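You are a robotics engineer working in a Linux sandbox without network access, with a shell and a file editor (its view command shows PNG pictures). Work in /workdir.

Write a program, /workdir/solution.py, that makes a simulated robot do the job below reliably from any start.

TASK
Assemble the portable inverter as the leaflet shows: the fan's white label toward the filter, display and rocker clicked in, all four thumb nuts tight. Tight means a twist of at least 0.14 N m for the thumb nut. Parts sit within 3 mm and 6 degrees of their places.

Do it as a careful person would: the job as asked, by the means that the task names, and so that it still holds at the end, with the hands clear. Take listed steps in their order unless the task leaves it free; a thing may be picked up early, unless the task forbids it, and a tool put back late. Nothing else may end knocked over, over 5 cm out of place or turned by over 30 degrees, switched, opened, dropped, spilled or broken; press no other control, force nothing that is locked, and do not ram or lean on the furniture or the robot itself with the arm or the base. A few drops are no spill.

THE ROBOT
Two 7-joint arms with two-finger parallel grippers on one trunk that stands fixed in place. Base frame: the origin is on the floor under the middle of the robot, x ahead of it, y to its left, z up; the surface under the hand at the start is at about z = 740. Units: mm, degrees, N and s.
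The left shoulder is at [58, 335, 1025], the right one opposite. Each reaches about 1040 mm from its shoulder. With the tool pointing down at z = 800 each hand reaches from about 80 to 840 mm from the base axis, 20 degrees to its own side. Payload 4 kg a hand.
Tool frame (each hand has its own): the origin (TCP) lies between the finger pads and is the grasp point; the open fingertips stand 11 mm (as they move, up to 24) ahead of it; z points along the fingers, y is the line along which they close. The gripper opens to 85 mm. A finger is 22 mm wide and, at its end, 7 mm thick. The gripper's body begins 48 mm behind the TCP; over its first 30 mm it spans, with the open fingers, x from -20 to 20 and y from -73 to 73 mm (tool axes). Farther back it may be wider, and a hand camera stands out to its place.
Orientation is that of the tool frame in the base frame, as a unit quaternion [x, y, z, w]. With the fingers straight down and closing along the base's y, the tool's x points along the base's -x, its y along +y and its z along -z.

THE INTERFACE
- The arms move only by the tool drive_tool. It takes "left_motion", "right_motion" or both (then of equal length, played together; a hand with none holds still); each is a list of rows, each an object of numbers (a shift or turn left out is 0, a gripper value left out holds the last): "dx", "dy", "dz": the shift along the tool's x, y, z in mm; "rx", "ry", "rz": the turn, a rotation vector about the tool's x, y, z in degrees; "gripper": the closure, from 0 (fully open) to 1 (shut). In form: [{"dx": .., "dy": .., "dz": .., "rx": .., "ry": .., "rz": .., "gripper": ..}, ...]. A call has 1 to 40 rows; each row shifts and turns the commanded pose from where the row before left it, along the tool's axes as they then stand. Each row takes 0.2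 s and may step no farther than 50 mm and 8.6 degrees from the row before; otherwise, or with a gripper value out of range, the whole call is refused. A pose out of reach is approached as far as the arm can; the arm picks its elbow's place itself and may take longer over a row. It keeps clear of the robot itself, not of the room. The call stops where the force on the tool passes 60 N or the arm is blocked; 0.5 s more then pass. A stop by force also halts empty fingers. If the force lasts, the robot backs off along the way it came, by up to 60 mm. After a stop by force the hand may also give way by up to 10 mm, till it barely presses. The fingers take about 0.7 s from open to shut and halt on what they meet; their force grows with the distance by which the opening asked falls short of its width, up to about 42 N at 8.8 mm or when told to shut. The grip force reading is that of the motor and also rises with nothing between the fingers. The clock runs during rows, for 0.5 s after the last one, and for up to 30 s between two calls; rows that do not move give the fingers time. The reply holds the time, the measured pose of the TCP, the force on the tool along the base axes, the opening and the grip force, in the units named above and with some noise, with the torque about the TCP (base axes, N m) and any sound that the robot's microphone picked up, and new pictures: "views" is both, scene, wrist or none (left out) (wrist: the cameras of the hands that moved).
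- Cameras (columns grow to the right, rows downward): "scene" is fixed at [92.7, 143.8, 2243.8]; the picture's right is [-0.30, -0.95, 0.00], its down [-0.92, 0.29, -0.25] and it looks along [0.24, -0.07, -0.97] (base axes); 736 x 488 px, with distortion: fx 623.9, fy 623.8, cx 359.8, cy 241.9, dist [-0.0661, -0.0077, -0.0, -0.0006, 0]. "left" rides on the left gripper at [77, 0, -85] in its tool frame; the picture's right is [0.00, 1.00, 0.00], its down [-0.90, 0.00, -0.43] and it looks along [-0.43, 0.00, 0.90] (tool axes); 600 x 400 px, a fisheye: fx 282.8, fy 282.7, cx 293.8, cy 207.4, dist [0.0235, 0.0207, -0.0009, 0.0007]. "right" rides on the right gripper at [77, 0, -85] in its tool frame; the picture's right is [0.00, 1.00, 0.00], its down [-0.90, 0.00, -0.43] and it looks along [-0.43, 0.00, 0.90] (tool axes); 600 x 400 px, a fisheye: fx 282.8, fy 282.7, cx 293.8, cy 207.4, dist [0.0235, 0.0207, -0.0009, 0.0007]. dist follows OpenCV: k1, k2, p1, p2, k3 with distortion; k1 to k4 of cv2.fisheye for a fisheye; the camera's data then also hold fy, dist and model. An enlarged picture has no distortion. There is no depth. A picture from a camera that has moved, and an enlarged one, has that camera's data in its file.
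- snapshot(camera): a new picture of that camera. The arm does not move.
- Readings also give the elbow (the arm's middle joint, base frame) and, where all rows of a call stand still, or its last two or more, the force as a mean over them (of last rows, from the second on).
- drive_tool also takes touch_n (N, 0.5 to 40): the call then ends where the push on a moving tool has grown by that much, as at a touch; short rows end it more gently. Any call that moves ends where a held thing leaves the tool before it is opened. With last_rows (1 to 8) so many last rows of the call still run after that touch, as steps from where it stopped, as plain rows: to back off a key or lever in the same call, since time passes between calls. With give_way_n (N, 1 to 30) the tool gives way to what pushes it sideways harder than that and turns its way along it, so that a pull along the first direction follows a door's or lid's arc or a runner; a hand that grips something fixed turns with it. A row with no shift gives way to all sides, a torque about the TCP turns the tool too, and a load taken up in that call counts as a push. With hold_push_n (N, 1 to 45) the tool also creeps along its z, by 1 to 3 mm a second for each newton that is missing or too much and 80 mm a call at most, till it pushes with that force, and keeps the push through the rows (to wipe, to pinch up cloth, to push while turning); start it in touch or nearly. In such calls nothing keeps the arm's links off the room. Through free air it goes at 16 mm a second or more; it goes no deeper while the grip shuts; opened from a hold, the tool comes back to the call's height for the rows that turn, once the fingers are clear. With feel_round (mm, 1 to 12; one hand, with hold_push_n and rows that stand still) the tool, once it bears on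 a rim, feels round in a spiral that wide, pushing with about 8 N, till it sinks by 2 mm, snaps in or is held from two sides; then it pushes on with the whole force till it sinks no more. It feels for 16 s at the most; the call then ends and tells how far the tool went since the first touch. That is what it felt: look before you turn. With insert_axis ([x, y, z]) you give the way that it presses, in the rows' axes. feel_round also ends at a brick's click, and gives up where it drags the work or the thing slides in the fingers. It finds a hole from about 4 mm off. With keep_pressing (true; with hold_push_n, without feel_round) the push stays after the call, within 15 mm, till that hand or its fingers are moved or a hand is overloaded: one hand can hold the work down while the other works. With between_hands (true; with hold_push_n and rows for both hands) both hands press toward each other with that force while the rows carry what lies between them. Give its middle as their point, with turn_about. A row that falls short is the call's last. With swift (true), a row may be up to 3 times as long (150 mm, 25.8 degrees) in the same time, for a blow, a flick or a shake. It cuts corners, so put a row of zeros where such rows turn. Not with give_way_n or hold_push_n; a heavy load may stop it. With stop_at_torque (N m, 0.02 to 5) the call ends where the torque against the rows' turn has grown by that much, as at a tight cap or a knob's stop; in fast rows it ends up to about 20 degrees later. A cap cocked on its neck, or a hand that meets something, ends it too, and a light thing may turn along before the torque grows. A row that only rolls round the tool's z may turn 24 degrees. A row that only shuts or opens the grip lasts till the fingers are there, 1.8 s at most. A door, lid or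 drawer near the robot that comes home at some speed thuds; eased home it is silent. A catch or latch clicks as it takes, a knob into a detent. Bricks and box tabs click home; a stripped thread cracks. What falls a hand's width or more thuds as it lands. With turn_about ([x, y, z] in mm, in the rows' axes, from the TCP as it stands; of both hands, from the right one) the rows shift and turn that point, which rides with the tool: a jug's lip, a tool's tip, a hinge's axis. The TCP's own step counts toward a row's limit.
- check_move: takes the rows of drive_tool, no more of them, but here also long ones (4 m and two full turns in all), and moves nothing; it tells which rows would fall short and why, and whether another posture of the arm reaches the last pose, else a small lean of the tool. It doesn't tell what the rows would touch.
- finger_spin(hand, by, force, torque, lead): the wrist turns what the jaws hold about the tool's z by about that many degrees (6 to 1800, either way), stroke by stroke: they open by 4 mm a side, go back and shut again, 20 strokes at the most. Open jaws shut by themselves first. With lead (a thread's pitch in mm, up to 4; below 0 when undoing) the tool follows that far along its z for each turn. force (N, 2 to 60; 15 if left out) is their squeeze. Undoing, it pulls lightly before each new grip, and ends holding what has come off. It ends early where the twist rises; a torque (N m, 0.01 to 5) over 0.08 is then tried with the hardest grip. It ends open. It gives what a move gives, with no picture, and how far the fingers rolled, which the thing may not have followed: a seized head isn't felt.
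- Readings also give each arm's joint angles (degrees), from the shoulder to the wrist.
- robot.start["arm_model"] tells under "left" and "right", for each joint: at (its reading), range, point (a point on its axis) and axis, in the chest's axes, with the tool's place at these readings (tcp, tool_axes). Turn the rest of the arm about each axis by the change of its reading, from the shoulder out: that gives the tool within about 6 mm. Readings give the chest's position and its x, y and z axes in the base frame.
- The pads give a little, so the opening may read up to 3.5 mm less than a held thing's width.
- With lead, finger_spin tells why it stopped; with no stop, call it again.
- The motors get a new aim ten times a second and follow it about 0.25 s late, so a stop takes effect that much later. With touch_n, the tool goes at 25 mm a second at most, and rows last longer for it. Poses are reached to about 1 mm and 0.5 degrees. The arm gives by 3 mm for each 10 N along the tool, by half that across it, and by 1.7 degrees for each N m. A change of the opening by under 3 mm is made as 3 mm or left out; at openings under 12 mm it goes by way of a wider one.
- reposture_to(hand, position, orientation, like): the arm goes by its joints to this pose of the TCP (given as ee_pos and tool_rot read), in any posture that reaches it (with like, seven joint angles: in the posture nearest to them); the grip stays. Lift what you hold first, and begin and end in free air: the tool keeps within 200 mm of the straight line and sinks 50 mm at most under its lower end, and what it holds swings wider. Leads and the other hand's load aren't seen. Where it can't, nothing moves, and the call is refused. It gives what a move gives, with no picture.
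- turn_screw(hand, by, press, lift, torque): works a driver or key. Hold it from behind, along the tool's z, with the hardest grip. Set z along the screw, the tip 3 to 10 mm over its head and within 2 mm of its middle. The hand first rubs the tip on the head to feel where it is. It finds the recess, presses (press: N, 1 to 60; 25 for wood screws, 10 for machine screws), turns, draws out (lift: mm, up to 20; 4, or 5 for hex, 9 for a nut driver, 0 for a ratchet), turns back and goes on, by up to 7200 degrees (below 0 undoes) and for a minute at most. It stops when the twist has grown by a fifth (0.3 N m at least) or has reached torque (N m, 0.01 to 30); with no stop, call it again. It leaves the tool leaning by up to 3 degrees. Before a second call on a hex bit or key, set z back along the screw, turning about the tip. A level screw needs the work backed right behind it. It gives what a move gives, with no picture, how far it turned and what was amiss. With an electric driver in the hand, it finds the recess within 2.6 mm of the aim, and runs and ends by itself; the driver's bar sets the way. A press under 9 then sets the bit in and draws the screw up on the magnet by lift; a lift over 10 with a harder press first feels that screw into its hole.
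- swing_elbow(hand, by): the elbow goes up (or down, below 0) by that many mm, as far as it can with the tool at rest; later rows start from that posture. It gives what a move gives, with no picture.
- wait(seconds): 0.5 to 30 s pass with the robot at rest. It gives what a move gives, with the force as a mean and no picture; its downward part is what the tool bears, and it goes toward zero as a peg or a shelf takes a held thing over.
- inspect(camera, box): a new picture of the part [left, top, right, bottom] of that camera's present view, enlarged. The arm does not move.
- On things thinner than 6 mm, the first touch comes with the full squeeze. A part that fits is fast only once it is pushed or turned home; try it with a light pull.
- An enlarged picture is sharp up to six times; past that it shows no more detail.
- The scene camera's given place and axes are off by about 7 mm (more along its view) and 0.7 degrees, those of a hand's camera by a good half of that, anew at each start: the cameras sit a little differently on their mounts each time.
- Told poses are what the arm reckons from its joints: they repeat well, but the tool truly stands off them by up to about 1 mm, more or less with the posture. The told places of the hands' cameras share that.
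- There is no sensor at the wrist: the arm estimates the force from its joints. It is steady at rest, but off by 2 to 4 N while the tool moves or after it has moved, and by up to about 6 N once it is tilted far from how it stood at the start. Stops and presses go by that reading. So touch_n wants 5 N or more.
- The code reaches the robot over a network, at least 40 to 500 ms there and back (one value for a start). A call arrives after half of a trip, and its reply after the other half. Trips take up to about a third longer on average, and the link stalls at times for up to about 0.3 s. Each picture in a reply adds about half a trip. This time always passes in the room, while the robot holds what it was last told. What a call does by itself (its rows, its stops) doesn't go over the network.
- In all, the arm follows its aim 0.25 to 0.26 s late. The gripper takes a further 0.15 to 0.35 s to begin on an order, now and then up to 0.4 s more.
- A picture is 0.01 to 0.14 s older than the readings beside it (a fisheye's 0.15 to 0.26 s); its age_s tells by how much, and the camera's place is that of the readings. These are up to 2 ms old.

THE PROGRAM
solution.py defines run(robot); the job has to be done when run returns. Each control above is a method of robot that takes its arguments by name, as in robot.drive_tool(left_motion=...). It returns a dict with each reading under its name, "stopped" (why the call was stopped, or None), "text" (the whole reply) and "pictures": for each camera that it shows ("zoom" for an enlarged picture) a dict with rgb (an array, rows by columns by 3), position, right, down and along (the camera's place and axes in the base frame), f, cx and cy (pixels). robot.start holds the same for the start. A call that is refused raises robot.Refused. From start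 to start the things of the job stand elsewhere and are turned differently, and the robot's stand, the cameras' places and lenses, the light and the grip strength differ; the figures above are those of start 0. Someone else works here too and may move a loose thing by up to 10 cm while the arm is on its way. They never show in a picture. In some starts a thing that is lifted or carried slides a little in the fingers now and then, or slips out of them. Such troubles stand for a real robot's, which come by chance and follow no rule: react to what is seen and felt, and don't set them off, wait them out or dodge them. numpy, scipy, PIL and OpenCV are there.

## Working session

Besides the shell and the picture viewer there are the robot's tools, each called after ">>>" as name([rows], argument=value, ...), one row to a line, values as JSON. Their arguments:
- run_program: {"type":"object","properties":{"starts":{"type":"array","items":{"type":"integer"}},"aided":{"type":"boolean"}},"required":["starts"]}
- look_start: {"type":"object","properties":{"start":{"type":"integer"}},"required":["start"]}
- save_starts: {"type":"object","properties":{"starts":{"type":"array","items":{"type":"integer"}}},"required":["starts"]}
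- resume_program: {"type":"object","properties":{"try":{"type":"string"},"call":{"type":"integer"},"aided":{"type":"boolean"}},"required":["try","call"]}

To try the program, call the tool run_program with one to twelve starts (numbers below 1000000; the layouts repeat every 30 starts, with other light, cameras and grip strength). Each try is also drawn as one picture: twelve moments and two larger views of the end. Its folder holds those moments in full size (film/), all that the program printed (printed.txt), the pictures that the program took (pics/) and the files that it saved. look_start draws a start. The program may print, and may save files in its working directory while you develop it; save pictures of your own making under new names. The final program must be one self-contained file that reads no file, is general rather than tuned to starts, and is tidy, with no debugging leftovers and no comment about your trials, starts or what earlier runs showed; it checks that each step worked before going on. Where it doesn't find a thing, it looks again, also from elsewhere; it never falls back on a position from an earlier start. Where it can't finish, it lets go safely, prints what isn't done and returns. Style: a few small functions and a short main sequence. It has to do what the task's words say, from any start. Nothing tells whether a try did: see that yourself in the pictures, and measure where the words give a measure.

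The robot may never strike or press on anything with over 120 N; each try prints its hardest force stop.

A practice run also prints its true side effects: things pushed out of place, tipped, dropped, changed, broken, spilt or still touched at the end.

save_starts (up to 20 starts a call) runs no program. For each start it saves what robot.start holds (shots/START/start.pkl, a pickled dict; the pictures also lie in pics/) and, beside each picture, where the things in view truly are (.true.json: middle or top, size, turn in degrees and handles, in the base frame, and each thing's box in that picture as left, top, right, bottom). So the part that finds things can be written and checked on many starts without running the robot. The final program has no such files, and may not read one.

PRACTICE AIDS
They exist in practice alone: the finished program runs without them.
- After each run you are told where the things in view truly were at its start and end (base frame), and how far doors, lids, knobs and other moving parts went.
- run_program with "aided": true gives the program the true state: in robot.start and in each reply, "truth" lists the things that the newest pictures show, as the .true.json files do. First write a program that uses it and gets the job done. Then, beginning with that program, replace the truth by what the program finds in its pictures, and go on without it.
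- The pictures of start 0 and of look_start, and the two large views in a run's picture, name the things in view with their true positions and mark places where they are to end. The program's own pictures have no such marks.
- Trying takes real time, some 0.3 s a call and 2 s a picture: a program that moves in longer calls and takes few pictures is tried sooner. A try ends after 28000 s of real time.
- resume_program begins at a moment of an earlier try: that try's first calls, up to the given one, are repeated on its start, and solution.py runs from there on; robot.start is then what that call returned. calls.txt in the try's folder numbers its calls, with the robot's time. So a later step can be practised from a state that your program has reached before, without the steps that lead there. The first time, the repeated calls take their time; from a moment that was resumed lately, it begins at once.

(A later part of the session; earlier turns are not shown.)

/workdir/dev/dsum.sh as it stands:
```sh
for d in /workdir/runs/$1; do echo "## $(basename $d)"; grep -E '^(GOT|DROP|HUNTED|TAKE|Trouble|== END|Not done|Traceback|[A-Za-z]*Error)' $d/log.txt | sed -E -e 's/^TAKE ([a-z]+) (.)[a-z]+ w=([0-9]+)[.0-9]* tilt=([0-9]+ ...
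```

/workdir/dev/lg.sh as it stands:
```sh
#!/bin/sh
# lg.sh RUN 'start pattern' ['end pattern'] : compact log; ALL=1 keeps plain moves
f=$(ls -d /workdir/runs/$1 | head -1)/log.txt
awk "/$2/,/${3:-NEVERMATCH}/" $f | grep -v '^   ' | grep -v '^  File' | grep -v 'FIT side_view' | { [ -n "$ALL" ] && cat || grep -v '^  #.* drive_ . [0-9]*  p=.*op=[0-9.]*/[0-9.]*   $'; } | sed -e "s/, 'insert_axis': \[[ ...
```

```bash
cd /workdir && cat src/i_job.py
```

```text
# ---------------------------------------------------------------- the job

@dataclass
class Seat:
    name: str
    pose: np.ndarray  # in the chassis
    entry: float  # how far above its seat the part first meets something
    short: float = 0.0  # how far above its seat the part is let go
    clicks: bool = False
    most_tilt: float = MOST_TILT  # of the hand
    most_cost: float = math.inf  # of the grip

    def goals(self, chassis, shape):
        return [shift(z=self.short) @ chassis.pose @ self.pose @ symmetry for symmetry in shape.symmetries]

    @property
    def limits(self):
        return {"headroom": max(APPROACH, CLEAR_Z - self.pose[2, 3]), "most_tilt": self.most_tilt, "most_cost": self.most_cost}


COVER_TOP = 84.0
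CLEAR_Z = 107.0  # parts pass over the studs at this height in the chassis
UPRIGHT = {"most_tilt": 6, "most_cost": 0}
UPRIGHT_REACH = 710.0
SEATS = [Seat("rail", shift(-8.03, 39.15, FLOOR_Z), 14),
         Seat("rail", shift(-8.03, -39.15, FLOOR_Z) @ turn(z=180), 14),
         Seat("fan", shift(96.33, 0, FLOOR_Z), 14, most_tilt=20),
         Seat("filter", shift(112.4, 0, FLOOR_Z), 14, short=8.5, most_cost=9),
         Seat("board", shift(-8.03, 0, 13.5), 11),
         Seat("outlet", shift(-STUD_X, 0, FLOOR_Z), 77),
         Seat("louvre", shift(STUD_X, 0, FLOOR_Z), 77),
         Seat("cover", shift(0, 0, COVER_TOP - 77.44), 77),
         Seat("display", shift(-80.25, 0, COVER_TOP - 11.1), 12, clicks=True, **UPRIGHT),
         Seat("rocker", shift(80.2, 0, COVER_TOP - 11.1), 12, clicks=True, **UPRIGHT),
         *(Seat("nut", shift(a * STUD_X, b * STUD_Y, COVER_TOP), 9, short=4.5, **UPRIGHT)
           for a, b in ((1, 1), (-1, -1), (1, -1), (-1, 1)))]


def stud_reach(bench, pose):
    """How far the worst stud is from its nearer shoulder."""
    studs = apply(pose, [seat.pose[:3, 3] for seat in SEATS if seat.name == "nut"])
    return max(min(math.dist(stud[:2], arm.shoulder[:2]) for arm in bench.arms) for stud in studs)


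def draw_near(bench):
    """Slides the chassis a little by a post if an upright hand can't reach all studs, once there is room."""
    def cost(pose):
        return max(stud_reach(bench, pose), UPRIGHT_REACH - 15) + sum(apart(pose, chassis.pose)) / 10

    chassis = bench.chassis
    if stud_reach(bench, chassis.pose) < UPRIGHT_REACH or any(arm.load for arm in bench.arms):
        return
    goals = [shift(*turn(z=way)[:3, 0] * -mm) @ bench.first_place @ turn(z=yaw)
             for way, mm, yaw in itertools.product((-40, -20, 0, 20, 40), (20, 30, 38), range(-16, 17, 4))]
    takes = holds_at(bench, chassis, [chassis.pose], headroom=APPROACH, most_tilt=20)
    for goal in sorted(goals, key=cost):
        if stud_reach(bench, goal) < UPRIGHT_REACH - 6 and gap(goal, chassis.shape, bench.pairs(chassis) + bench.room) > 15:
            ways = {grip: apart(chassis.pose @ grip.pose, goal @ grip.pose)[0] for grip in grips_of(chassis.shape)}
            leading = [(arm, grip) for arm, grip in takes if ways[grip] > 0.7 * max(ways.values())]
            if carry := best_carry(takes, holds_at(bench, chassis, [goal], leading, headroom=APPROACH)):
                arm = carry[1].arm
                take_hold(bench, chassis, carry[1])
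                arm.feel_to(goal @ arm.grip.pose, 2, touch=20)
                let_go(arm)
                bench.refit(chassis, [arm.view(chassis.centre, 150)], flat(10, 6))
                return


def clear_round(bench, cover, place):
    """Moves aside the small parts that would be hard to get at with the cover in place."""
    for thing in bench.things:
        if thing.shape.radius < SMALL and thing.pose is not None and gap(thing.pose, thing.shape, [(place, cover.shape)], 90) < 90:
            lying, cover.pose = cover.pose, place
            later = min((take.cost for take in takes_of(bench, thing).values()), default=math.inf)
            cover.pose = lying
            take = min(takes_of(bench, thing).values(), key=lambda hold: hold.cost, default=None)
            if take and later > take.cost + 5:
                pick_up(bench, thing, take)
                set_aside(bench, take.arm)


def side_view(bench, arm, point, radius):
    """The parked hand's view, matched to where the working hand sees the chassis; [] if unclear."""
    view, chassis = bench.other(arm).view(point, radius), bench.chassis
    view.block(*arm.bodies()[0])
    found = fit([view], chassis.shape, chassis.pose, flat(6, 1), bench.pairs(chassis))
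    view.pose = chassis.pose @ inverse(found.pose) @ view.pose
    return [view] if found.support > 0.4 else []


def find_place(bench, arm, seat, place):
    """Carries the part over the chassis and measures where its place is."""
    chassis = bench.chassis
    aside = -170 * np.sign(chassis.pose[0, 1]) * (seat.name == "cover")  # the cover would hide the chassis
    bench.travel(arm, chassis.pose @ shift(y=aside) @ place @ inverse(arm.hold))
    bench.refit(chassis, [arm.view(chassis.centre, 150)], flat(10, 4))
    if seat.name == "nut":  # the cover has some play round the studs
        view = arm.view(apply(chassis.pose @ place, (0, 0, 4)), 20)
        stud = fit([view], stud_shape(), chassis.pose @ place, flat(2, 0), bench.pairs(chassis))
        if stud.support > 0.45:
            return inverse(chassis.pose) @ stud.pose
    return place


def hold_suits(bench, arm, seat, place):
    """Whether the part, which may have slid in the fingers, can be set in as it sits there."""
    slide, swing = apart(arm.hold, inverse(arm.grip.pose))
    if slide < 3 and swing < 4:
        return True
    goal = shift(z=seat.short) @ bench.chassis.pose @ place
    return seat.most_cost > 0 and bool(holds_at(bench, arm.load, [goal], [(arm, grip_in(arm))], **seat.limits))


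def line_up(bench, arm, seat, place):
    """Brings the held part to just over its place in the chassis, by sight; tells whether the hold suits."""
    thing, chassis = arm.load, bench.chassis
    for low in (False, True, True, True):
        view = arm.view(thing.centre, thing.shape.radius + 30)
        in_sight = visible_marks(view, chassis.shape, chassis.pose, bench.pairs(chassis)).sum()
        if low and in_sight > 60 and seat.name not in ("cover", "nut"):
            with contextlib.suppress(Trouble):
                bench.refit(chassis, [view], flat(1.5, 0))
        measure_load(bench, arm, [view, *side_view(bench, arm, (thing.centre + chassis.centre) / 2, 130)])
        if not hold_suits(bench, arm, seat, place):
            return False
        over = shift(z=seat.entry + 4) @ chassis.pose @ place
        off = np.abs(apply(over, thing.shape.corners) - apply(thing.pose, thing.shape.corners)).max()
        if not low:
            arm.move_to(shift(z=CLEAR_Z - place[2, 3]) @ chassis.pose @ place @ inverse(arm.hold), 12)
        arm.feel_to(over @ inverse(arm.hold), 5)
        if off < 1:
            break
    return True


def work_in(bench, arm, seat, goal_z):
    """Feels round with a part that has caught, and pushes one that sticks; tells whether it went in straight."""
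    thing, low_enough = arm.load, goal_z + (7.5 if seat.clicks else 2.2)
    if arm.pose[2, 3] < low_enough:
        return True
    for force, feeling in ((16, {}), (12, {"feel_round": 3}), (22, {})):
        entered = arm.pose[2, 3] < goal_z + seat.entry - seat.short - 2
        if arm.pose[2, 3] > low_enough and (entered or feeling):
            arm.push_down(force, **feeling)
    hold = arm.hold
    with contextlib.suppress(Trouble):
        measure_load(bench, arm, [arm.view(thing.centre, thing.shape.radius + 30), *side_view(bench, arm, thing.centre, 110)])
    if arm.pose[2, 3] > low_enough or arccos(thing.pose[2, 2]) > 7:
        return False
    arm.hold, thing.pose = hold, arm.pose @ hold
    return True


def lower(bench, arm, seat, place):
    """Lowers the held part into its place; tells whether it went in."""
    goal = shift(z=seat.short) @ bench.chassis.pose @ place @ inverse(arm.hold)
    entered = max(0.0, seat.entry - seat.short - 6)
    for height, step in ((entered, 1.5), (min(entered, 10), 4), (-1, 1.5)):
        if arm.feel_to(shift(z=height) @ goal, step, touch=10):
            break
    went_in = work_in(bench, arm, seat, goal[2, 3])
    if went_in and seat.clicks:
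        arm.push_down(45)
    return went_in


def press(bench, arm, thing, seat, place):
    """Presses a part home from above, with the fingertips on its rim; returns the arm that did it."""
    seated = bench.chassis.pose @ place
    above = shift(z=APPROACH) @ seated
    holds = holds_at(bench, thing, [above], headroom=0, most_tilt=20, most_cost=6)
    if not holds:
        raise Trouble(f"no hand gets onto the {thing.name}")
    hold = min(holds.values(), key=lambda hold: 5 * hold.cost + sum(apart(above @ hold.grip.pose, hold.arm.pose)) / 40)
    opening, tool = max(0, round(hold.grip.width - 6.5)), above @ hold.grip.pose
    if hold.arm is not arm or apart(tool, arm.pose)[1] > 25:
        arm = hold.arm
        bench.park(bench.other(arm))
        bench.travel(arm, tool)
    arm.move_to(tool, 10)
    arm.open_to(opening)
    clearance = gap(tool, finger_shape(opening), [(thing.pose, thing.shape)])
    arm.move_to(shift(z=2 - clearance) @ tool, 3)
    for force in (10, 45 if seat.clicks else 30):
        arm.push_down(force)
    if seat.clicks and not bench.clicks:
        arm.feel_to(shift(z=-5) @ arm.aim, 1, touch=10)
    thing.pose = shift(z=max(0, gap(arm.pose, finger_shape(opening), [(seated, thing.shape)]))) @ seated
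    arm.move_to(tool, 6)
    return arm


def screw_down(arm, height):
    """Spins the held nut down from a height till the twist stops the hand twice running."""
    nut, arm.load, stops, rolled = arm.load, None, 0, 0
    for _ in range(7):
        reply = arm.call("finger_spin", hand=arm.side, by=1800, lead=PITCH, torque=TWIST)
        stops = stops + 1 if "torque asked" in (reply["stopped"] or "") else 0
        rolled += reply["fingers rolled"]
        if stops >= 2 and reply["fingers rolled"] < 20:
            nut.pose = shift(z=-min(height, PITCH * rolled / 360)) @ nut.pose
            return
    raise Trouble("the nut does not get tight")


def seat_error(bench, arm, thing, place):
    """Looks at a part that was let go; tells how far it is off its place sideways and upward."""
    seated = bench.chassis.pose @ place
    felt_home = thing.pose[2, 3] < seated[2, 3] + 1.2  # touch judges the last millimetres better than sight
    arm.open_to(60)
    views = [arm.view(thing.centre, thing.shape.radius + 20), *side_view(bench, arm, thing.centre, 110)]
    bench.refit(thing, views, (3, 3, 3, 3, 3, 3), (4, 4, 12, 8, 8, 4), (10, 10, 12, 20, 20, 8))
    off = apply(thing.pose, thing.shape.corners) - apply(seated, thing.shape.corners)
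    errors = np.array([np.linalg.norm(off.mean(0)[:2]), (off[:, 2].max() + off[:, 2].mean()) / 2])
    return errors - 2.2 * felt_home


def settle(bench, arm, seat, place):
    """Lets go of the part and presses it while it stands proud; tells whether it sits as it should."""
    thing = arm.load
    if seat.name == "nut":
        screw_down(arm, seat.short)
    let_go(arm)
    for presses in range(3):
        aside, proud = seat_error(bench, arm, thing, place)
        if aside < 2.5 and proud < 1.8 and (bench.clicks or not seat.clicks):
            return True
        if aside > 3 or proud > seat.entry - 2 or seat.name == "nut" or presses == 2:
            return False
        arm = press(bench, arm, thing, seat, place)


def mount(bench, seat):
    chassis = bench.chassis
    draw_near(bench)
    thing = min(bench.named(seat.name), key=lambda it: -1 if bench.holder(it) else math.inf if it.pose is None
                else apart(it.pose, chassis.pose @ seat.pose)[0])
    if seat.name == "cover" and not bench.holder(thing):
        clear_round(bench, thing, chassis.pose @ seat.pose)
    for _ in range(4):
        give = fetch(bench, thing, seat.goals(chassis, thing.shape), **seat.limits)
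        arm = give.arm
        bench.clicks.clear()
        place = find_place(bench, arm, seat, inverse(chassis.pose) @ shift(z=-seat.short) @ give.pose)
        if not line_up(bench, arm, seat, place):
            set_aside(bench, arm)
        elif lower(bench, arm, seat, place) and settle(bench, arm, seat, place):
            bench.build_in(thing, seat.pose)
            return
    raise Trouble(f"the {seat.name} does not sit in its place")


def stand_clear(bench):
    """Takes the hands up and away from whatever they were at; a load stays in its hand."""
    for arm in sorted(bench.arms, key=lambda arm: bool(arm.load)):
        with contextlib.suppress(Trouble, arm.robot.Refused):
            if not arm.load and gap(*arm.bodies()[0], bench.pairs()) < 15:
                let_go(arm)
            bench.park(arm)


def persist(bench, step, tries=8):
    """Does a step; when it goes wrong, looks at everything anew and tries again."""
    for attempt in range(tries):
        try:
            if attempt or bench.first_place is None:
                bench.survey()
            step()
            return True
        except (Trouble, bench.arms[0].robot.Refused) as trouble:
            print(f"Trouble: {trouble}")
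            stand_clear(bench)
    return False


def run(robot):
    bench, seats = Bench(robot), list(SEATS)
    while seats and persist(bench, lambda: mount(bench, seats[0])):
        seats.pop(0)
    for arm in bench.arms:
        if arm.load:
            persist(bench, lambda: arm.load and set_aside(bench, arm), tries=2)
    stand_clear(bench)
    print("Not done: " + ", ".join(seat.name for seat in seats) if seats else "The inverter is assembled.")
```

```bash
cd /workdir && sh dev/dsum.sh '035_start275' | cut -c1-700; ls runs/035_start275 | head -30; ls runs/035_start275/film
```

```text
## 035_start275
rail[l16 t0] GOT rail 0.7 0.6 
 DROP rail 96 GOT dragtest H rail [481,135,749.],[0,0,1.] !the rail had to be drawn out H rail [482,135,749.],[0,0,1.] rail[l16 t0] GOT rail 0.5 0.4 rail[l16 t0] GOT rail 0.8 0.2 
 DROP rail 118 H rail [437,78,748.],[-0.  ,-1.  ,-0.01] rail[r17 t0] GOT rail 0.7 0.6 fan[r20 t0] GOT fan 0.5 0.8 
 DROP fan 134 GOT dragtest H fan [480,16,762.],[0.94,-0.13,-0.3 ] !the fan had to be drawn out H fan [480,17,762.],[0.95,-0.13,-0.3 ] H display [484,-20,750.],[0,0,1.] fan[l60 t48] fan[l20 t0] GOT fan 1.1 0.2 
 DROP fan 90 H fan [524,103,753.],[-0.99,0.01,-0.1 ] fan[r60 t36] fan[l20 t0] filter[r3 t0] GOT filter 0.6 0.1 
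 DROP filter 71 H filter [492,27,742.],[-1,0,0.] filter[l60 t0] !the chassis is not where it should be H chassis None H louvre [522,-217,734.],[-1.  ,-0.01,0.07] H nut None H chassis None H louvre [500,-225,737.],[-0.98,-0.04,0.18] H nut None !the chassis is not in sight H chassis None H nut None H chassis [406,-220,795.],[-0.08,-0.13,0.99] H louvre [501,-225,751.],[1.  ,-0.01,0.01] H nut [772,385,750.],[-0,1,0.] filter[l3 t9] !the filter is not where it should be H filter [510,43,742.],[-1,0,0.] filter[r60 t0] !the chassis is not where it should be H chassis [398,-197,790.],[-0.01,-0.08,1.  ] H nut [432,12,746.],[-0,-0,1.] board[l51 t30] board[r51 t5] board[r51 t5] board[r51 t5] !the board 
 DROP outlet 79 H outlet [470,114,748.],[-1.  ,-0.01,-0.01] H nut [383,-50,750.],[-0,-1,0.] outlet[l75 t15] louvre[r58 t29] GOT louvre 0.5 0.0 
 DROP louvre 107 GOT dragtest H chassis [398,-184,803.],[-0.07,-0.16,0.98] H louvre [449,76,744.],[-0.95,-0.  ,0.31] H nut [425,30,746.],[0,-0,1.] !the louvre had to be drawn out H chassis None H louvre [457,79,745.],[-0.95,-0.  ,0.31] H nut None H chassis None H nut None !the chassis is not in sight H chassis None H nut [773,380,750.],[0,-1,-0.] H chassis None H nut [776,375,750.],[0,-1,-0.] !the chassis is not in sight H chassis None H chassis None H rocker [415,-31,751.],[0,0,1.] !the chassis is not in sight H chassis None H chassis None H rocker [415,-32,751.],[0,0,1.] !the chassis is not in sight H chassis None H chassis None H rocker [415,-32,751.],[0,0,1.] !the chassis is not in sight
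calls.txt
fetch_1049.pkl
fetch_1110.pkl
fetch_1156.pkl
fetch_1226.pkl
fetch_1275.pkl
fetch_1333.pkl
fetch_1455.pkl
fetch_149.pkl
fetch_1491.pkl
fetch_1555.pkl
fetch_1609.pkl
fetch_164.pkl
fetch_188.pkl
fetch_236.pkl
fetch_270.pkl
fetch_294.pkl
fetch_393.pkl
fetch_463.pkl
fetch_523.pkl
fetch_575.pkl
fetch_58.pkl
fetch_636.pkl
fetch_935.pkl
fetch_951.pkl
fetch_985.pkl
film
film.png
fits.pkl
hunt_101.pkl
00_0s.png
01_126s.png
02_251s.png
03_609s.png
04_1068s.png
05_1467s.png
06_2014s.png
07_2810s.png
08_3638s.png
09_4493s.png
10_5251s.png
11_6137s.png
```

```bash
cd /workdir && cat dev/hook.py; cat src/d_find.py
```

```text
# ======================= DEV HOOKS
import sys, os, time, pickle, traceback, re
np.set_printoptions(precision=2, suppress=True, linewidth=200)
def V6(T): return np.r_[T[:3,3], rotation_of(T)]
class Dev: n=0; t=0; bench=None; k=0; truth={}; close=[]; drawn={}
class Spy:
    def __init__(s, robot): s.r=robot; s.start=robot.start; s.Refused=robot.Refused
    def __getattr__(s, name):
        def call(**k):
            r=getattr(s.r,name)(**k); Dev.n+=1; Dev.t=r.get('time_s',Dev.t)
            h=k.get('hand') or ('left' if 'left_motion' in k else 'right' if 'right_motion' in k else None)
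            extra=' | '.join(l for l in r['text'].split('\n') if l and not re.match(r'(time_s|left_|right_|chest|\w+ joints allow)',l))
            if 'heard' in r['text']: print('HEARD',repr(r.get('heard')),[x for x in r if not x.startswith(('left','right'))])
            if h:
                rows=k.get(h+'_motion'); o={a:b for a,b in k.items() if not a.endswith('motion') and a not in('hand','position','orientation','like')}
                print(f"  #{Dev.n} t={Dev.t} {name[:6]} {h[0]} {len(rows) if rows else ''} {o or ''} p={r[h+'_ee_pos']} F={r[h+'_contact_force']} op={r[h+'_opening']}/{r[h+'_grasp_force']}", np.round(r[h+'_joint angles']).astype(int) if name[0] in 'rf' else '', 'STOP '+r['stopped'] if r['stopped'] else '', extra[:300])
            elif name=='wait' and 'sound' in r['text']: print('  wait',extra[:200])
            return r
        return call
def overlay(view,items,g=0.7,others=()):
    im=np.ascontiguousarray((255*(view.image[...,::-1]/255)**g).astype('u1'))
    for k,(pose,shape) in enumerate(items):
        P,W=marks_from(view,shape,pose); s=visible_marks(view,shape,pose,others)
        a=view.project(P[s]); t=unit(view.project(P[s]+0.1*W[s])-a)
        for u,v in zip(a,t): cv2.line(im,tuple(((u-2.5*v)*16).astype(int)),tuple(((u+2.5*v)*16).astype(int)),[(0,0,255),(0,255,0),(255,0,255),(0,255,255)][k%4],1,cv2.LINE_AA,4)
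    return np.ascontiguousarray(im[::-1,::-1])
def wrap(owner,name):
    def deco(f):
        if owner is None: old=globals()[name]; globals()[name]=lambda *a,**k:f(old,*a,**k)
        else: old=getattr(owner,name); setattr(owner,name,lambda *a,**k:f(old,*a,**k))
    return deco
@wrap(Arm,'inspect')
def _(old,arm,*a,**k):
    v=old(arm,*a,**k); v.n=Dev.n
    with open('views.pkl','ab') as f: pickle.dump(dict(n=Dev.n,side=arm.side,pose=v.pose,f=v.focal,c=v.centre,tint=v.table_tint,tool=arm.pose,opening=arm.opening,err=arm.mount_error,box=a[0]),f)
    return v
@wrap(None,'fit')
def _(old,views,shape,pose,spans,others=(),pivot=None):
    f=old(views,shape,pose,spans,others,pivot); who=sys._getframe(2).f_code.co_name
    if who not in('recognise','mount_error','<listcomp>'):
        name=next((t.name for t in Dev.bench.things if t.shape is shape),'?'); m=shift(*shape.middle)
        print(f"  FIT {who} {name} v{[v.n for v in views]} s={f.support:.2f} c={likeness(views,shape,f.pose,others):.2f} n={[int(visible_marks(v,shape,f.pose,others).sum()) for v in views]} d={V6(inverse(pose@m)@f.pose@m)}")
        for v in views: 
            if f.support>Dev.drawn.get((v.n,name),-1): Dev.drawn[v.n,name]=f.support; cv2.imwrite(f'ov/{v.n:03d}_{name}.jpg',overlay(v,[(f.pose,shape)],others=others))
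        with open('fits.pkl','ab') as o: pickle.dump(dict(name=name,views=[(v.n,v.pose,np.packbits(v.open>0)) for v in views],pose=pose,spans=spans,who=who,pivot=pivot,found=f.pose,others=[(p,s.boxes) for p,s in others]),o)
    return f
@wrap(Bench,'check')
def _(old,b,thing,views,pose,*a):
    f=old(b,thing,views,pose,*a); print(f"   check {thing.name} {apply(f.pose,thing.shape.middle).round()} {f.support:.2f}"); return f
@wrap(Bench,'hunt')
def _(old,b,thing,views):
    print('HUNT',thing.name,Dev.n); pickle.dump(state(b),open(f'hunt_{Dev.n}.pkl','wb')); p=old(b,thing,views); print('HUNTED',thing.name,None if p is None else (apply(p,thing.shape.middle).round(),p[2,:3])); 
    for v in Dev.close: cv2.imwrite(f'ov/{v.n:03d}_hunt.jpg',overlay(v,[] if p is None else [(p,thing.shape)]))
    Dev.close.clear(); return p
@wrap(Bench,'close_views')
def _(old,b,arm,point):
    print('CLOSE',arm.side,point,Dev.n); v=old(b,arm,point); Dev.close+=v*int(arm.mount_error[:3,3].any()); return v
@wrap(None,'mount_error')
def _(old,*a):
    try: e=old(*a); print('MOUNT',V6(e)); return e
    finally: print('MOUNTINFO',getattr(mount_error,'info',None))
@wrap(Bench,'__init__')
def _(old,b,robot): old(b,robot); Dev.bench=b
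@wrap(Bench,'identify')
def _(old,b,views):
    old(b,views)
    print('SURVEY',Dev.n,'wall',b.wall_y,[(t.name,None if t.pose is None else t.centre.round().astype(int).tolist()) for t in b.things])
    for v in views: cv2.imwrite(f'ov/{v.n:03d}_survey.jpg',overlay(v,b.pairs()))
def state(b):
    return dict(things=[(t.name,t.pose) for t in b.things],bare=b.open_table,wall=b.wall_y,room=b.room[0][1].boxes,arms=[dict(mount_error=a.mount_error,table_tint=a.table_tint,parking=a.parking,aim=a.aim,mount=a.mount,joints=a.joints,lens={k:a.lens[k] for k in('f','cx','cy')}) for a in b.arms])
@wrap(None,'mount')
def _(old,b,seat):
    i=[s is seat for s in SEATS].index(True)
    print(f'== STEP {i} {seat.name} call={Dev.n} t={Dev.t} real={time.time()-Dev.t0:.0f} cpu={time.process_time():.0f}')
    pickle.dump(state(b),open(f'state_{Dev.n}.pkl','wb')); return old(b,seat)
@wrap(None,'fetch')
def _(old,b,thing,*a,**k):
    pickle.dump(state(b),open(f'fetch_{Dev.n}.pkl','wb')); return old(b,thing,*a,**k)
@wrap(None,'pick_up')
def _(old,b,thing,take):
    T=thing.pose@take.tool
    print(f'TAKE {thing.name} {take.arm.side} w={take.grip.width} tilt={arccos(-T[2,2]):.0f} cost={take.cost:.1f} lean={take.lean} grip={V6(take.grip.pose)}'); return old(b,thing,take)
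@wrap(None,'seat_error')
def _(old,b,arm,thing,place):
    e=old(b,arm,thing,place); print(f'ERROR {thing.name} {e[0]:.2f} {e[1]:.2f}'); return e
@wrap(None,'lower')
def _(old,b,arm,seat,place):
    ok=old(b,arm,seat,place); print(f'HEIGHT {seat.name} {ok}',V6(inverse(b.chassis.pose@place)@arm.load.pose),'hold',V6(arm.grip.pose@arm.hold)); return ok
@wrap(None,'stand_clear')
def _(old,b):
    if sys.exc_info()[0]: print('WHERE',' > '.join(f.name for f in traceback.extract_tb(sys.exc_info()[2]) if f.name not in('_','<lambda>')))
    return old(b)
@wrap(None,'run')
def _(old,robot):
    out=sys.stdout; sys.stdout=open('log.txt','w',buffering=1); os.makedirs('ov',exist_ok=True); Dev.t0=time.time(); cv2.setNumThreads(1)
    try: old(Spy(robot))
    except Exception: traceback.print_exc(file=sys.stdout); print(traceback.format_exc()[-60:],file=out)
    print(f'== END call={Dev.n} t={Dev.t} real={time.time()-Dev.t0:.0f} cpu={time.process_time():.0f}')
# ---------------------------------------------------------------- finding things

ANY = (-9, 9)
NEUTRAL = ((-0.5, -0.12), (-0.12, 0.01))
COLOURS = {  # ranges of the three tints, less those of the table
    "table": ((-0.75, 0.45), (-0.09, 0.13), (-0.045, 0.045)),
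    "pale": ((-0.55, 9), (-0.5, -0.1), (-0.12, 0.0)),
    "grey": ((-0.55, 0.3), (-0.5, -0.22), (-0.12, 0.0)),
    "dull": ((-9, 0.15), *NEUTRAL),
    "mesh": ((-9, 0.6), *NEUTRAL),
    "dark": ((-9, -0.35), (-0.55, -0.05), (-0.14, 0.04)),
    "shade": ((-9, -0.15), ANY, ANY),
    "black": ((-9, -0.7), ANY, ANY),
    "label": ((-0.6, 9), ANY, ANY),
    "blue": (ANY, (-9, -0.6), ANY),
    "mint": ((-0.4, 9), (-0.36, -0.12), (-0.015, 0.16)),
    "green": (ANY, (-0.9, 0.0), (0.04, 9)),
    "yellow": (ANY, (0.25, 9), (0.08, 9)),
    "red": (ANY, (0.0, 9), (-9, -0.16)),
}
CELL = 3.0
GRID = np.stack(np.meshgrid(np.arange(200, 1000, CELL), np.arange(-720, 780, CELL), indexing="ij"), -1)


def looks(view, colour, pixels):
    """From 0 to 1, how well these pixels match a colour."""
    tints = sample(view.tints, pixels) - view.table_tint
    low, high = np.float32(COLOURS[colour]).T
    low[0] -= view.shade
    inside = np.clip(0.5 + np.minimum(tints - low, high - tints) / np.float32([0.25, 0.06, 0.03]), 0, 1)
    return inside[..., 0] * inside[..., 1] * inside[..., 2]


def table_tint(views):
    """The tints of the bare table, the commonest warm colour in the views."""
    tints = np.vstack([view.tints[::5, ::5].reshape(-1, 3) for view in views])
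    tints = tints[(tints[:, 0] > 4) & (np.abs(tints[:, 1] - 0.25) < 0.45) & (np.abs(tints[:, 2]) < 0.15)]
    warm = tints[:, 1] > np.percentile(tints[:, 1], 85) - 0.07
    return np.median(tints[warm], axis=0)


def first_hits(shape, pose, starts, ends):
    """For rays that meet the shape: which rays, where, and on what colour."""
    shares = entries(apply(inverse(pose), starts), apply(inverse(pose), ends), shape.boxes)
    hit = np.isfinite(shares.min(1))
    points = (starts + (ends - starts) * np.where(hit, shares.min(1), 0)[:, None])[hit]
    return hit, points, np.array(shape.colours)[shares.argmin(1)[hit]]


def near_side(view, shape, pose, others):
    """Points on the shape's side toward the view, their colours, and which of them are in sight."""
    steps = np.linspace(-shape.radius, shape.radius, 36)
    ends = apply(pose, shape.middle) + np.stack(np.meshgrid(steps, steps), -1).reshape(-1, 2) @ view.pose[:3, :2].T
    _, points, colours = first_hits(shape, pose, view.eye, ends)
    return points, colours, view.sees(points, others)


def likeness(views, shape, pose, others=()):
    """From 0 to 1, how well the views show the shape's colours at this pose."""
    matches = {}
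    for view in views:
        points, colours, seen = near_side(view, shape, pose, others)
        for colour in set(colours[seen]) - {""}:
            matches.setdefault(colour, []).extend(looks(view, colour, view.project(points[seen & (colours == colour)])))
    weights = [min(len(values), 15) * len(values) ** 0.25 for values in matches.values()]
    logs = [math.log(0.05 + 0.95 * np.mean(values)) for values in matches.values()]
    return math.exp(np.average(logs, weights=weights)) if matches else 0.0


def top_pattern(shape, rest):
    """Weighted (point, colour) samples of a lying shape and the table round it, as seen from above."""
    steps, pitch = np.linspace(-shape.radius - 9, shape.radius + 9, 90, retstep=True)
    plane = np.stack(np.meshgrid(steps, steps, TABLE_Z), -1).reshape(-1, 3)
    hit, points, colours = first_hits(shape, shape.lying(rest), plane + (0, 0, 300), plane)
    outside = ndimage.distance_transform_edt(~hit.reshape(90, 90)).ravel() * pitch
    groups = {colour: points[colours == colour] for colour in sorted(set(colours) - {""})}
    shares = {colour: len(group) ** 0.3 for colour, group in groups.items()}
    groups["table"], shares["table"] = plane[(outside > 4) & (outside < 9)], 0.7 * sum(shares.values())
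    pattern = []
    for colour, group in groups.items():
        chosen = np.random.default_rng(0).permutation(group)[:30]
        pattern += [(point, colour, shares[colour] / sum(shares.values()) / len(chosen)) for point in chosen]
    return pattern


class Survey:
    """Views of the table, laid out as maps of how much each cell looks like a colour at a height."""

    def __init__(self, views):
        self.views = views
        self.bare = self.layer("table", TABLE_Z)[0]

    def layer(self, colour, z):
        """The best and the mean match over the views that show each cell."""
        points = np.dstack([GRID, np.full(GRID.shape[:2], z)])
        best, total, count = np.zeros((3, *GRID.shape[:2]), np.float32)
        for view in self.views:
            pixels = view.project(points)
            seen = sample(view.open, pixels)
            match = seen * looks(view, colour, pixels)
            best, total, count = np.maximum(best, match), total + match, count + seen
        return best, total / np.maximum(count, 1)

    def guesses(self, shape, rest, taken, barred, count=5):
        """The likeliest poses for the shape lying that way, outside the cells that are taken or barred."""
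        border = int(shape.radius * 1.5 / CELL) + 6

        @functools.cache
        def layer(colour, z):
            match = self.bare if colour == "table" else sum(self.layer(colour, z)) / 2 * (1 - 0.7 * self.bare)
            return np.pad(np.where(taken, np.float32(0.6 * (colour == "table")), match * ~barred), border)

        pattern, (rows, columns) = top_pattern(shape, rest), self.bare.shape
        scores, yaws = np.zeros((2, rows, columns), np.float32)
        for yaw in np.linspace(0, 360, 4 * int(4 + shape.radius / 9), endpoint=False):
            score, turned = np.zeros_like(scores), turn(z=yaw)
            for point, colour, weight in pattern:
                i, j = np.rint(apply(turned, point)[:2] / CELL).astype(int) + border
                score += np.float32(weight) * layer(colour, 8 * round(point[2] / 8))[i:i + rows, j:j + columns]
            yaws[score > scores] = yaw
            scores = np.maximum(scores, score)
        scores[ndimage.maximum_filter(barred, 5)] = 0
        for _ in range(count):
            peak = np.unravel_index(scores.argmax(), scores.shape)
            if scores[peak] > 0.5:
                yield shape.lying(rest, *GRID[peak], yaws[peak])
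            scores[np.linalg.norm(GRID - GRID[peak], axis=2) < 20] = 0


def on_open_table(views, shape, pose, others):
    """From 0 to 1, how much of what is seen just round the shape is bare table."""
    centre, size, angle = cv2.minAreaRect(np.float32(apply(pose, shape.corners)[:, :2]))
    outline = np.insert(cv2.boxPoints((centre, np.add(size, 14).tolist(), angle)), 2, TABLE_Z, axis=1)
    points = np.linspace(outline, np.roll(outline, 1, 0), 10, endpoint=False).reshape(-1, 3)
    matches = [looks(view, "table", view.project(points[view.sees(points, [*others, (pose, shape)])])) for view in views]
    return np.mean(np.hstack([*matches, np.ones(8)]))


def best_views(views, shape, pose, count=3):
    """The views that show most of the shape, the nearer ones first."""
    corners = apply(pose, shape.corners)
    merits = [view.sees(corners).mean() ** 2 / math.dist(view.eye, corners.mean(0)) for view in views]
    return [views[i] for i in np.argsort(merits)[::-1][:count] if merits[i] > 0] or views[:1]


def recognise(views, shape, pose, spans, others=()):
    """Fits the shape near a pose, either way round; the support also counts the colours on and round it."""
    views, fits = best_views(views, shape, pose), []
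    about = [moved(pose, middle_of(shape, pose), (0, 0, 0, 0, 0, 180))] * (len(shape.symmetries) == 1)
    for guess in (pose, *([pose @ twin for twin in shape.twins] or about)):
        found = fit(views, shape, guess, spans, others)
        shown = max(near_side(view, shape, found.pose, others)[2].mean() for view in views)
        setting = min(1.0, 4 * shown, 0.25 + on_open_table(views, shape, found.pose, others))
        fits.append(Fit(found.pose, found.support * likeness(views, shape, found.pose, others) * setting))
    best = max(fits)
    if shape.round and best.pose[2, 2] * pose[2, 2] < -0.5:  # only a sharp look tells which way up it stands
        return Fit(best.pose @ shape.twins[0], best.support)
    return best


def footprint(pairs, grown=0):
    """The cells under these (pose, shape) pairs."""
    cells = np.zeros(GRID.shape[:2], np.uint8)
    for pose, shape in pairs:
        corners = (apply(pose, shape.corners)[:, :2] - GRID[0, 0]) / CELL
        cv2.fillConvexPoly(cells, cv2.convexHull(np.rint(corners[:, ::-1]).astype(np.int32)), 1)
    return ndimage.maximum_filter(cells, 2 * round(grown / CELL) + 1) > 0


def oddness(view, shape, others, ground):
    """A quarter-size map, near 1 where the shape's colours show unexplained and near -1 where it can't be."""
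    pixels = np.stack(np.meshgrid(*(np.arange(0, size, 4) for size in view.open.shape[::-1])), -1)
    rays = np.insert((pixels - view.centre) / view.focal, 2, 1, axis=2).reshape(-1, 3) @ view.pose[:3, :3].T
    ends = view.eye + rays * (TABLE_Z - view.eye[2]) / np.minimum(rays[:, 2:], -0.01)
    match = {colour: looks(view, colour, pixels).ravel() for colour in COLOURS} | {"": np.ones(len(ends))}
    known = 1 - sample(np.float32(ground), (ends[:, 1::-1] - GRID[0, 0, ::-1]) / CELL)
    for pose, other in others:
        hit, _, colours = first_hits(other, pose, view.eye, ends)
        for colour in set(colours):
            which = np.flatnonzero(hit)[colours == colour]
            known[which] = np.maximum(known[which], match[colour][which])
    alike = np.max([match[colour] for colour in set(shape.colours)], axis=0) * (1 - match["table"])
    known, alike = ndimage.maximum_filter(known.reshape(pixels.shape[:2]), 3), alike.reshape(pixels.shape[:2])
    return np.float32(alike * (1 - known) - (1 - alike) * (1 - 0.7 * known)) * view.open[::4, ::4]


class Oddities:
    """What views show that may be a missing shape, however it has fallen."""

    def __init__(self, views, shape, others, table):
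        ground = ndimage.binary_erosion(ndimage.binary_fill_holes(table), iterations=2)
        self.shape, self.maps = shape, [(view, oddness(view, shape, others, ground)) for view in views]
        self.inland = ndimage.binary_erosion(ground, iterations=8)

    def spots(self, count):
        """The likeliest places of its middle."""
        points = np.array([np.insert(GRID, 2, TABLE_Z + z, axis=2) for z in range(6, 120, 12)])
        total = sum(sample(odd, view.project(points) / 4) for view, odd in self.maps)
        seen = sum(sample(view.open, view.project(points)) for view, _ in self.maps)
        blur = np.median(np.ptp(self.shape.corners, 0)) / 5 / CELL
        scores = ndimage.gaussian_filter(np.maximum(total / (seen + 1), 0) * self.inland, (0, blur, blur))
        for _ in range(count):
            spot = points[np.unravel_index(scores.argmax(), scores.shape)]
            Oddities.score = scores.max()  #DEV
            if scores.max() > 0.12:
                yield spot
            scores[:, np.linalg.norm(GRID - spot[:2], axis=2) < self.shape.radius + 30] = 0

    def poses(self, spot, count=20):
        """Different poses near a spot at which its outline covers most of what is odd."""
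        random, hull = np.random.default_rng(0), spatial.ConvexHull(self.shape.corners - self.shape.middle)
        triangles = hull.points[hull.simplices]
        areas = np.cumsum(np.linalg.norm(np.cross(*np.diff(triangles, axis=1).transpose(1, 0, 2)), axis=1))
        chosen = np.searchsorted(areas / areas[-1], np.linspace(0, 1, 160))
        points = np.einsum("ij,ijk->ik", random.dirichlet((1, 1, 1), 160), triangles[chosen])

        def cover(middles, turns):
            back = turns.inv().as_matrix()
            placed, normals = points @ back + middles[:, None], hull.equations[chosen, :3] @ back
            return sum((sample(odd, view.project(placed) / 4) * np.maximum(normals @ unit(view.eye - spot), 0)).sum(1)
                       for view, odd in self.maps) - np.maximum(TABLE_Z - placed[..., 2], 0).sum(1)

        middles, turns = np.tile(spot, (3000, 1)), Rotation.random(3000, 0)
        best = np.argsort(-cover(middles, turns))[:150]
        for size in np.geomspace(0.25, 0.03, 14):
            nudges = random.normal(size=(2, 150, 20, 3)) * size * (np.arange(20) > 0)[:, None]
            middles = np.repeat(middles[best], 20, 0) + nudges[0].reshape(-1, 3) * self.shape.radius / 2
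            turns = Rotation.from_rotvec(nudges[1].reshape(-1, 3)) * turns[np.repeat(best, 20)]
            covers = cover(middles, turns)
            best = covers.reshape(150, 20).argmax(1) + 20 * np.arange(150)
        poses = []
        for i in best[np.argsort(-covers[best])]:
            pose = shift(*middles[i]) @ turn(*turns[i].as_rotvec(degrees=True)) @ shift(*-self.shape.middle)
            if all(apart(pose @ same, other)[1] > 20 for other in poses for same in self.shape.symmetries):
                poses.append(pose)
        return poses[:count]
```

```bash
cd /workdir && grep -n 'TAKE filter\|Trouble\|WHERE' runs/035_start275/log.txt | head -14; ALL=1 dev/lg.sh '035_start275' 'TAKE filter left w=60' 'Trouble' | head -70
```

```text
122:Trouble: the rail had to be drawn out
123:WHERE persist > drag_out
449:Trouble: the fan had to be drawn out
450:WHERE persist > drag_out
729:TAKE filter right w=3.8 tilt=0 cost=0.0 lean=0 grip=[  0.     0.    77.18 127.28 127.28  -0.  ]
785:TAKE filter left w=60 tilt=0 cost=5.0 lean=0 grip=[-17.87   5.    30.    69.28  69.28  69.28]
839:Trouble: the chassis is not where it should be
840:WHERE persist > last > mount > find_place > refit
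1542:Trouble: the chassis is not in sight
1543:WHERE persist > survey
2114:TAKE filter left w=3.8 tilt=9 cost=0.5 lean=0 grip=[  0.   -47.18  30.   -69.28 -69.28 -69.28]
2120:Trouble: the filter is not where it should be
2121:WHERE persist > last > mount > fetch > pick_up > take_hold > reach_for > look_at > refit
2156:TAKE filter right w=60 tilt=0 cost=5.0 lean=0 grip=[-17.87  -5.    30.   -69.28  69.28 -69.28]
TAKE filter left w=60 tilt=0 cost=5.0 lean=0 grip=[-17.87 5. 30. 69.28 69.28 69.28]
 #576 t=1300.5 repost r p=[433.5, -212.8, 1077.5] F=[3.0, -0.6, 0.9] op=85.2/0.1 [ -5 0 -3 108 -28 61 -107] 
 #577 t=1312.1 repost l p=[492.0, 22.0, 890.9] F=[0.0, -1.0, -1.0] op=85.2/0.0 [35 38 0 82 0 60 55] 
 FIT refit filter v[579] s=0.75 c=1.00 n=[194] d=[-0. -0.82 0.91 -0.19 0. 0. ]
 #580 t=1315.2 drive_ l 1 p=[492.0, 22.0, 891.1] F=[-0.1, -1.1, -1.0] op=69.2/0.0 
 #581 t=1317.2 drive_ l 6 p=[491.0, 22.7, 787.2] F=[-0.8, -0.6, -1.5] op=69.2/0.1 
 FIT refit filter v[583] s=0.76 c=1.00 n=[181] d=[-0. -0.41 -0.12 -0.04 -0. 0. ]
 #584 t=1319.8 drive_ l 1 p=[491.5, 22.8, 784.5] F=[-0.4, -0.9, -1.3] op=69.2/0.0 
 #585 t=1322.0 drive_ l 7 T8.0 p=[491.8, 22.8, 759.1] F=[0.4, -1.3, -0.9] op=69.2/0.0 
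 #586 t=1323.3 drive_ l 1 p=[492.0, 22.8, 759.6] F=[0.5, -1.6, 0.0] op=60.0/33.0 
 #587 t=1325.0 drive_ l 5 p=[491.0, 22.8, 794.9] F=[0.2, -1.6, -1.5] op=60.0/32.6 
 #588 t=1326.7 drive_ l 5 p=[491.7, 23.0, 899.9] F=[0.3, -0.1, -1.8] op=60.0/32.6 
 #589 t=1331.4 repost l p=[475.8, 24.5, 963.5] F=[0.6, -1.6, -2.1] op=60.0/32.1 [ 29 21 1 101 -19 42 -16] 
 #590 t=1335.8 repost l p=[471.2, 81.9, 1022.1] F=[-0.1, -1.0, -2.2] op=60.0/32.0 [ 25 5 2 121 -38 21 -86] 
 FIT refit filter v[592] s=0.77 c=1.00 n=[204] d=[ 0.12 -1.28 -0.16 -0.19 -0. 0.59]
 #593 t=1340.3 repost r p=[475.0, -88.3, 1093.7] F=[1.9, 1.3, 1.8] op=85.2/0.1 [ -6 21 -1 104 -65 76 -120] 
 #594 t=1341.8 drive_ r 3 p=[475.8, -52.8, 1075.1] F=[2.8, 0.9, 0.8] op=85.2/0.1 
 FIT refit filter v[596] s=0.73 c=1.00 n=[59] d=[ 1.54 0.95 0.85 0. -0. 0. ]
 #597 t=1345.2 drive_ r 1 p=[475.8, -53.1, 1074.7] F=[2.9, 0.9, 0.2] op=12.4/0.0 
 #598 t=1346.7 drive_ r 4 p=[478.9, 2.5, 1044.2] F=[1.9, 0.5, 0.4] op=12.4/0.1 
 FIT refit filter v[600] s=0.67 c=1.00 n=[81] d=[ 0.17 -0.31 -0.42 0. -0. 0. ]
 #601 t=1349.3 drive_ r 1 p=[478.6, 4.5, 1043.3] F=[2.2, 1.3, 0.1] op=12.4/0.1 
 #602 t=1351.4 drive_ r 7 T8.0 p=[479.7, 26.5, 1031.1] F=[2.2, 1.5, 2.6] op=12.4/0.0 
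 #603 t=1352.7 drive_ r 1 p=[479.3, 26.8, 1031.5] F=[2.7, 1.8, 2.4] op=4.1/33.8 
 #604 t=1354.0 drive_ l 1 p=[471.7, 82.3, 1021.9] F=[0.5, -1.4, -1.7] op=68.9/0.0 
 #605 t=1355.3 drive_ l 3 p=[458.4, 95.6, 1043.3] F=[0.5, -1.8, -1.3] op=68.9/0.1 
 #606 t=1356.7 drive_ l 3 p=[429.6, 120.8, 1089.5] F=[0.9, -0.7, -0.8] op=68.9/0.0 
 #607 t=1359.8 repost l p=[433.9, 380.6, 1077.3] F=[1.3, -1.8, -1.7] op=68.9/0.0 [-26 6 5 101 -30 76 -81] 
 #608 t=1361.2 drive_ l 1 p=[434.0, 380.2, 1077.3] F=[1.3, -1.8, -1.7] op=84.8/0.1 
 #609 t=1365.7 repost r p=[525.8, 2.6, 967.4] F=[1.4, 1.0, -0.8] op=4.1/34.2 [ 16 40 -1 75 -37 72 -67] 
 #610 t=1369.5 repost r p=[626.2, -28.2, 957.6] F=[0.8, 0.3, 0.4] op=4.1/33.8 [ 29 51 2 43 -1 86 -18] 
 FIT refit chassis v[612] s=0.83 c=0.99 n=[470] d=[-0.24 0.96 0. -0. -0. -0.05]
 FIT refit filter v[614, 616] s=0.82 c=1.00 n=[53, 202] d=[ 0.01 -0.46 0.93 0.56 0. 0. ]
 #617 t=1376.9 drive_ r 6 p=[627.4, -28.1, 893.8] F=[1.0, 0.2, -0.7] op=4.1/33.9 
 #618 t=1379.8 drive_ r 11 T8.0 p=[628.1, -27.9, 840.5] F=[0.7, 0.9, 0.5] op=4.1/33.6 
 FIT refit chassis v[620] s=0.81 c=1.00 n=[132] d=[-0.67 0.18 0. -0. -0. 0. ]
 FIT refit filter v[620, 622] s=0.72 c=1.00 n=[39, 73] d=[ 0.29 0.5 -0.02 0.15 0. -0. ]
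 #623 t=1384.5 drive_ r 1 T8.0 p=[627.8, -26.8, 842.3] F=[1.5, 0.3, -0.1] op=4.1/34.0 
 FIT refit chassis v[625] s=0.81 c=1.00 n=[130] d=[-0.27 -0.16 0. -0. -0. 0. ]
 FIT refit filter v[625, 627] s=0.70 c=1.00 n=[33, 81] d=[-0.39 0.28 -0.31 -0.09 0. -0. ]
 #628 t=1389.2 drive_ r 1 T8.0 p=[627.8, -27.0, 842.2] F=[1.6, 0.4, 0.0] op=4.1/33.7 
 #629 t=1391.3 drive_ r 7 T10 p=[627.7, -25.8, 837.3] F=[0.4, -0.5, 7.9] op=4.1/33.6 
 #630 t=1392.2 drive_ r 1 T10 p=[627.7, -25.8, 837.3] F=[0.1, -0.7, 8.5] op=4.1/34.0 
 #631 t=1393.1 drive_ r 1 T10 p=[627.7, -25.7, 837.3] F=[-1.4, -1.0, 9.7] op=4.1/33.9 
 #632 t=1402.3 drive_ r 8 {'hold_push_n': 12, 'feel_round': 3} p=[624.6, -26.4, 829.9] F=[0.0, 0.0, -0.2] op=4.1/33.1 STOP stopped in row 8 (right hand): it sank and bears again, or is held from two sides
 FIT refit filter v[634, 636] s=0.68 c=1.00 n=[45, 49] d=[ 0.03 -0.95 -0.72 -0.84 0. -0. ]
HEIGHT filter False [ 0.67 -8.13 0.95 -1.44 -0.17 0.17] hold [-0.05 -0.73 -0.12 -0.21 0. -0. ]
 #637 t=1407.9 drive_ r 6 p=[625.0, -26.4, 956.5] F=[1.1, 0.0, -0.4] op=5.3/35.2 
 #638 t=1409.0 repost r p=[627.6, -27.1, 956.0] F=[2.3, -0.9, -1.0] op=5.3/35.6 [ 29 52 2 42 -1 87 -19] 
 FIT refit chassis v[640] s=0.34 c=0.53 n=[451] d=[-0.66 -0.89 0. -0. -0. -0.07]
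Trouble: the chassis is not where it should be
```

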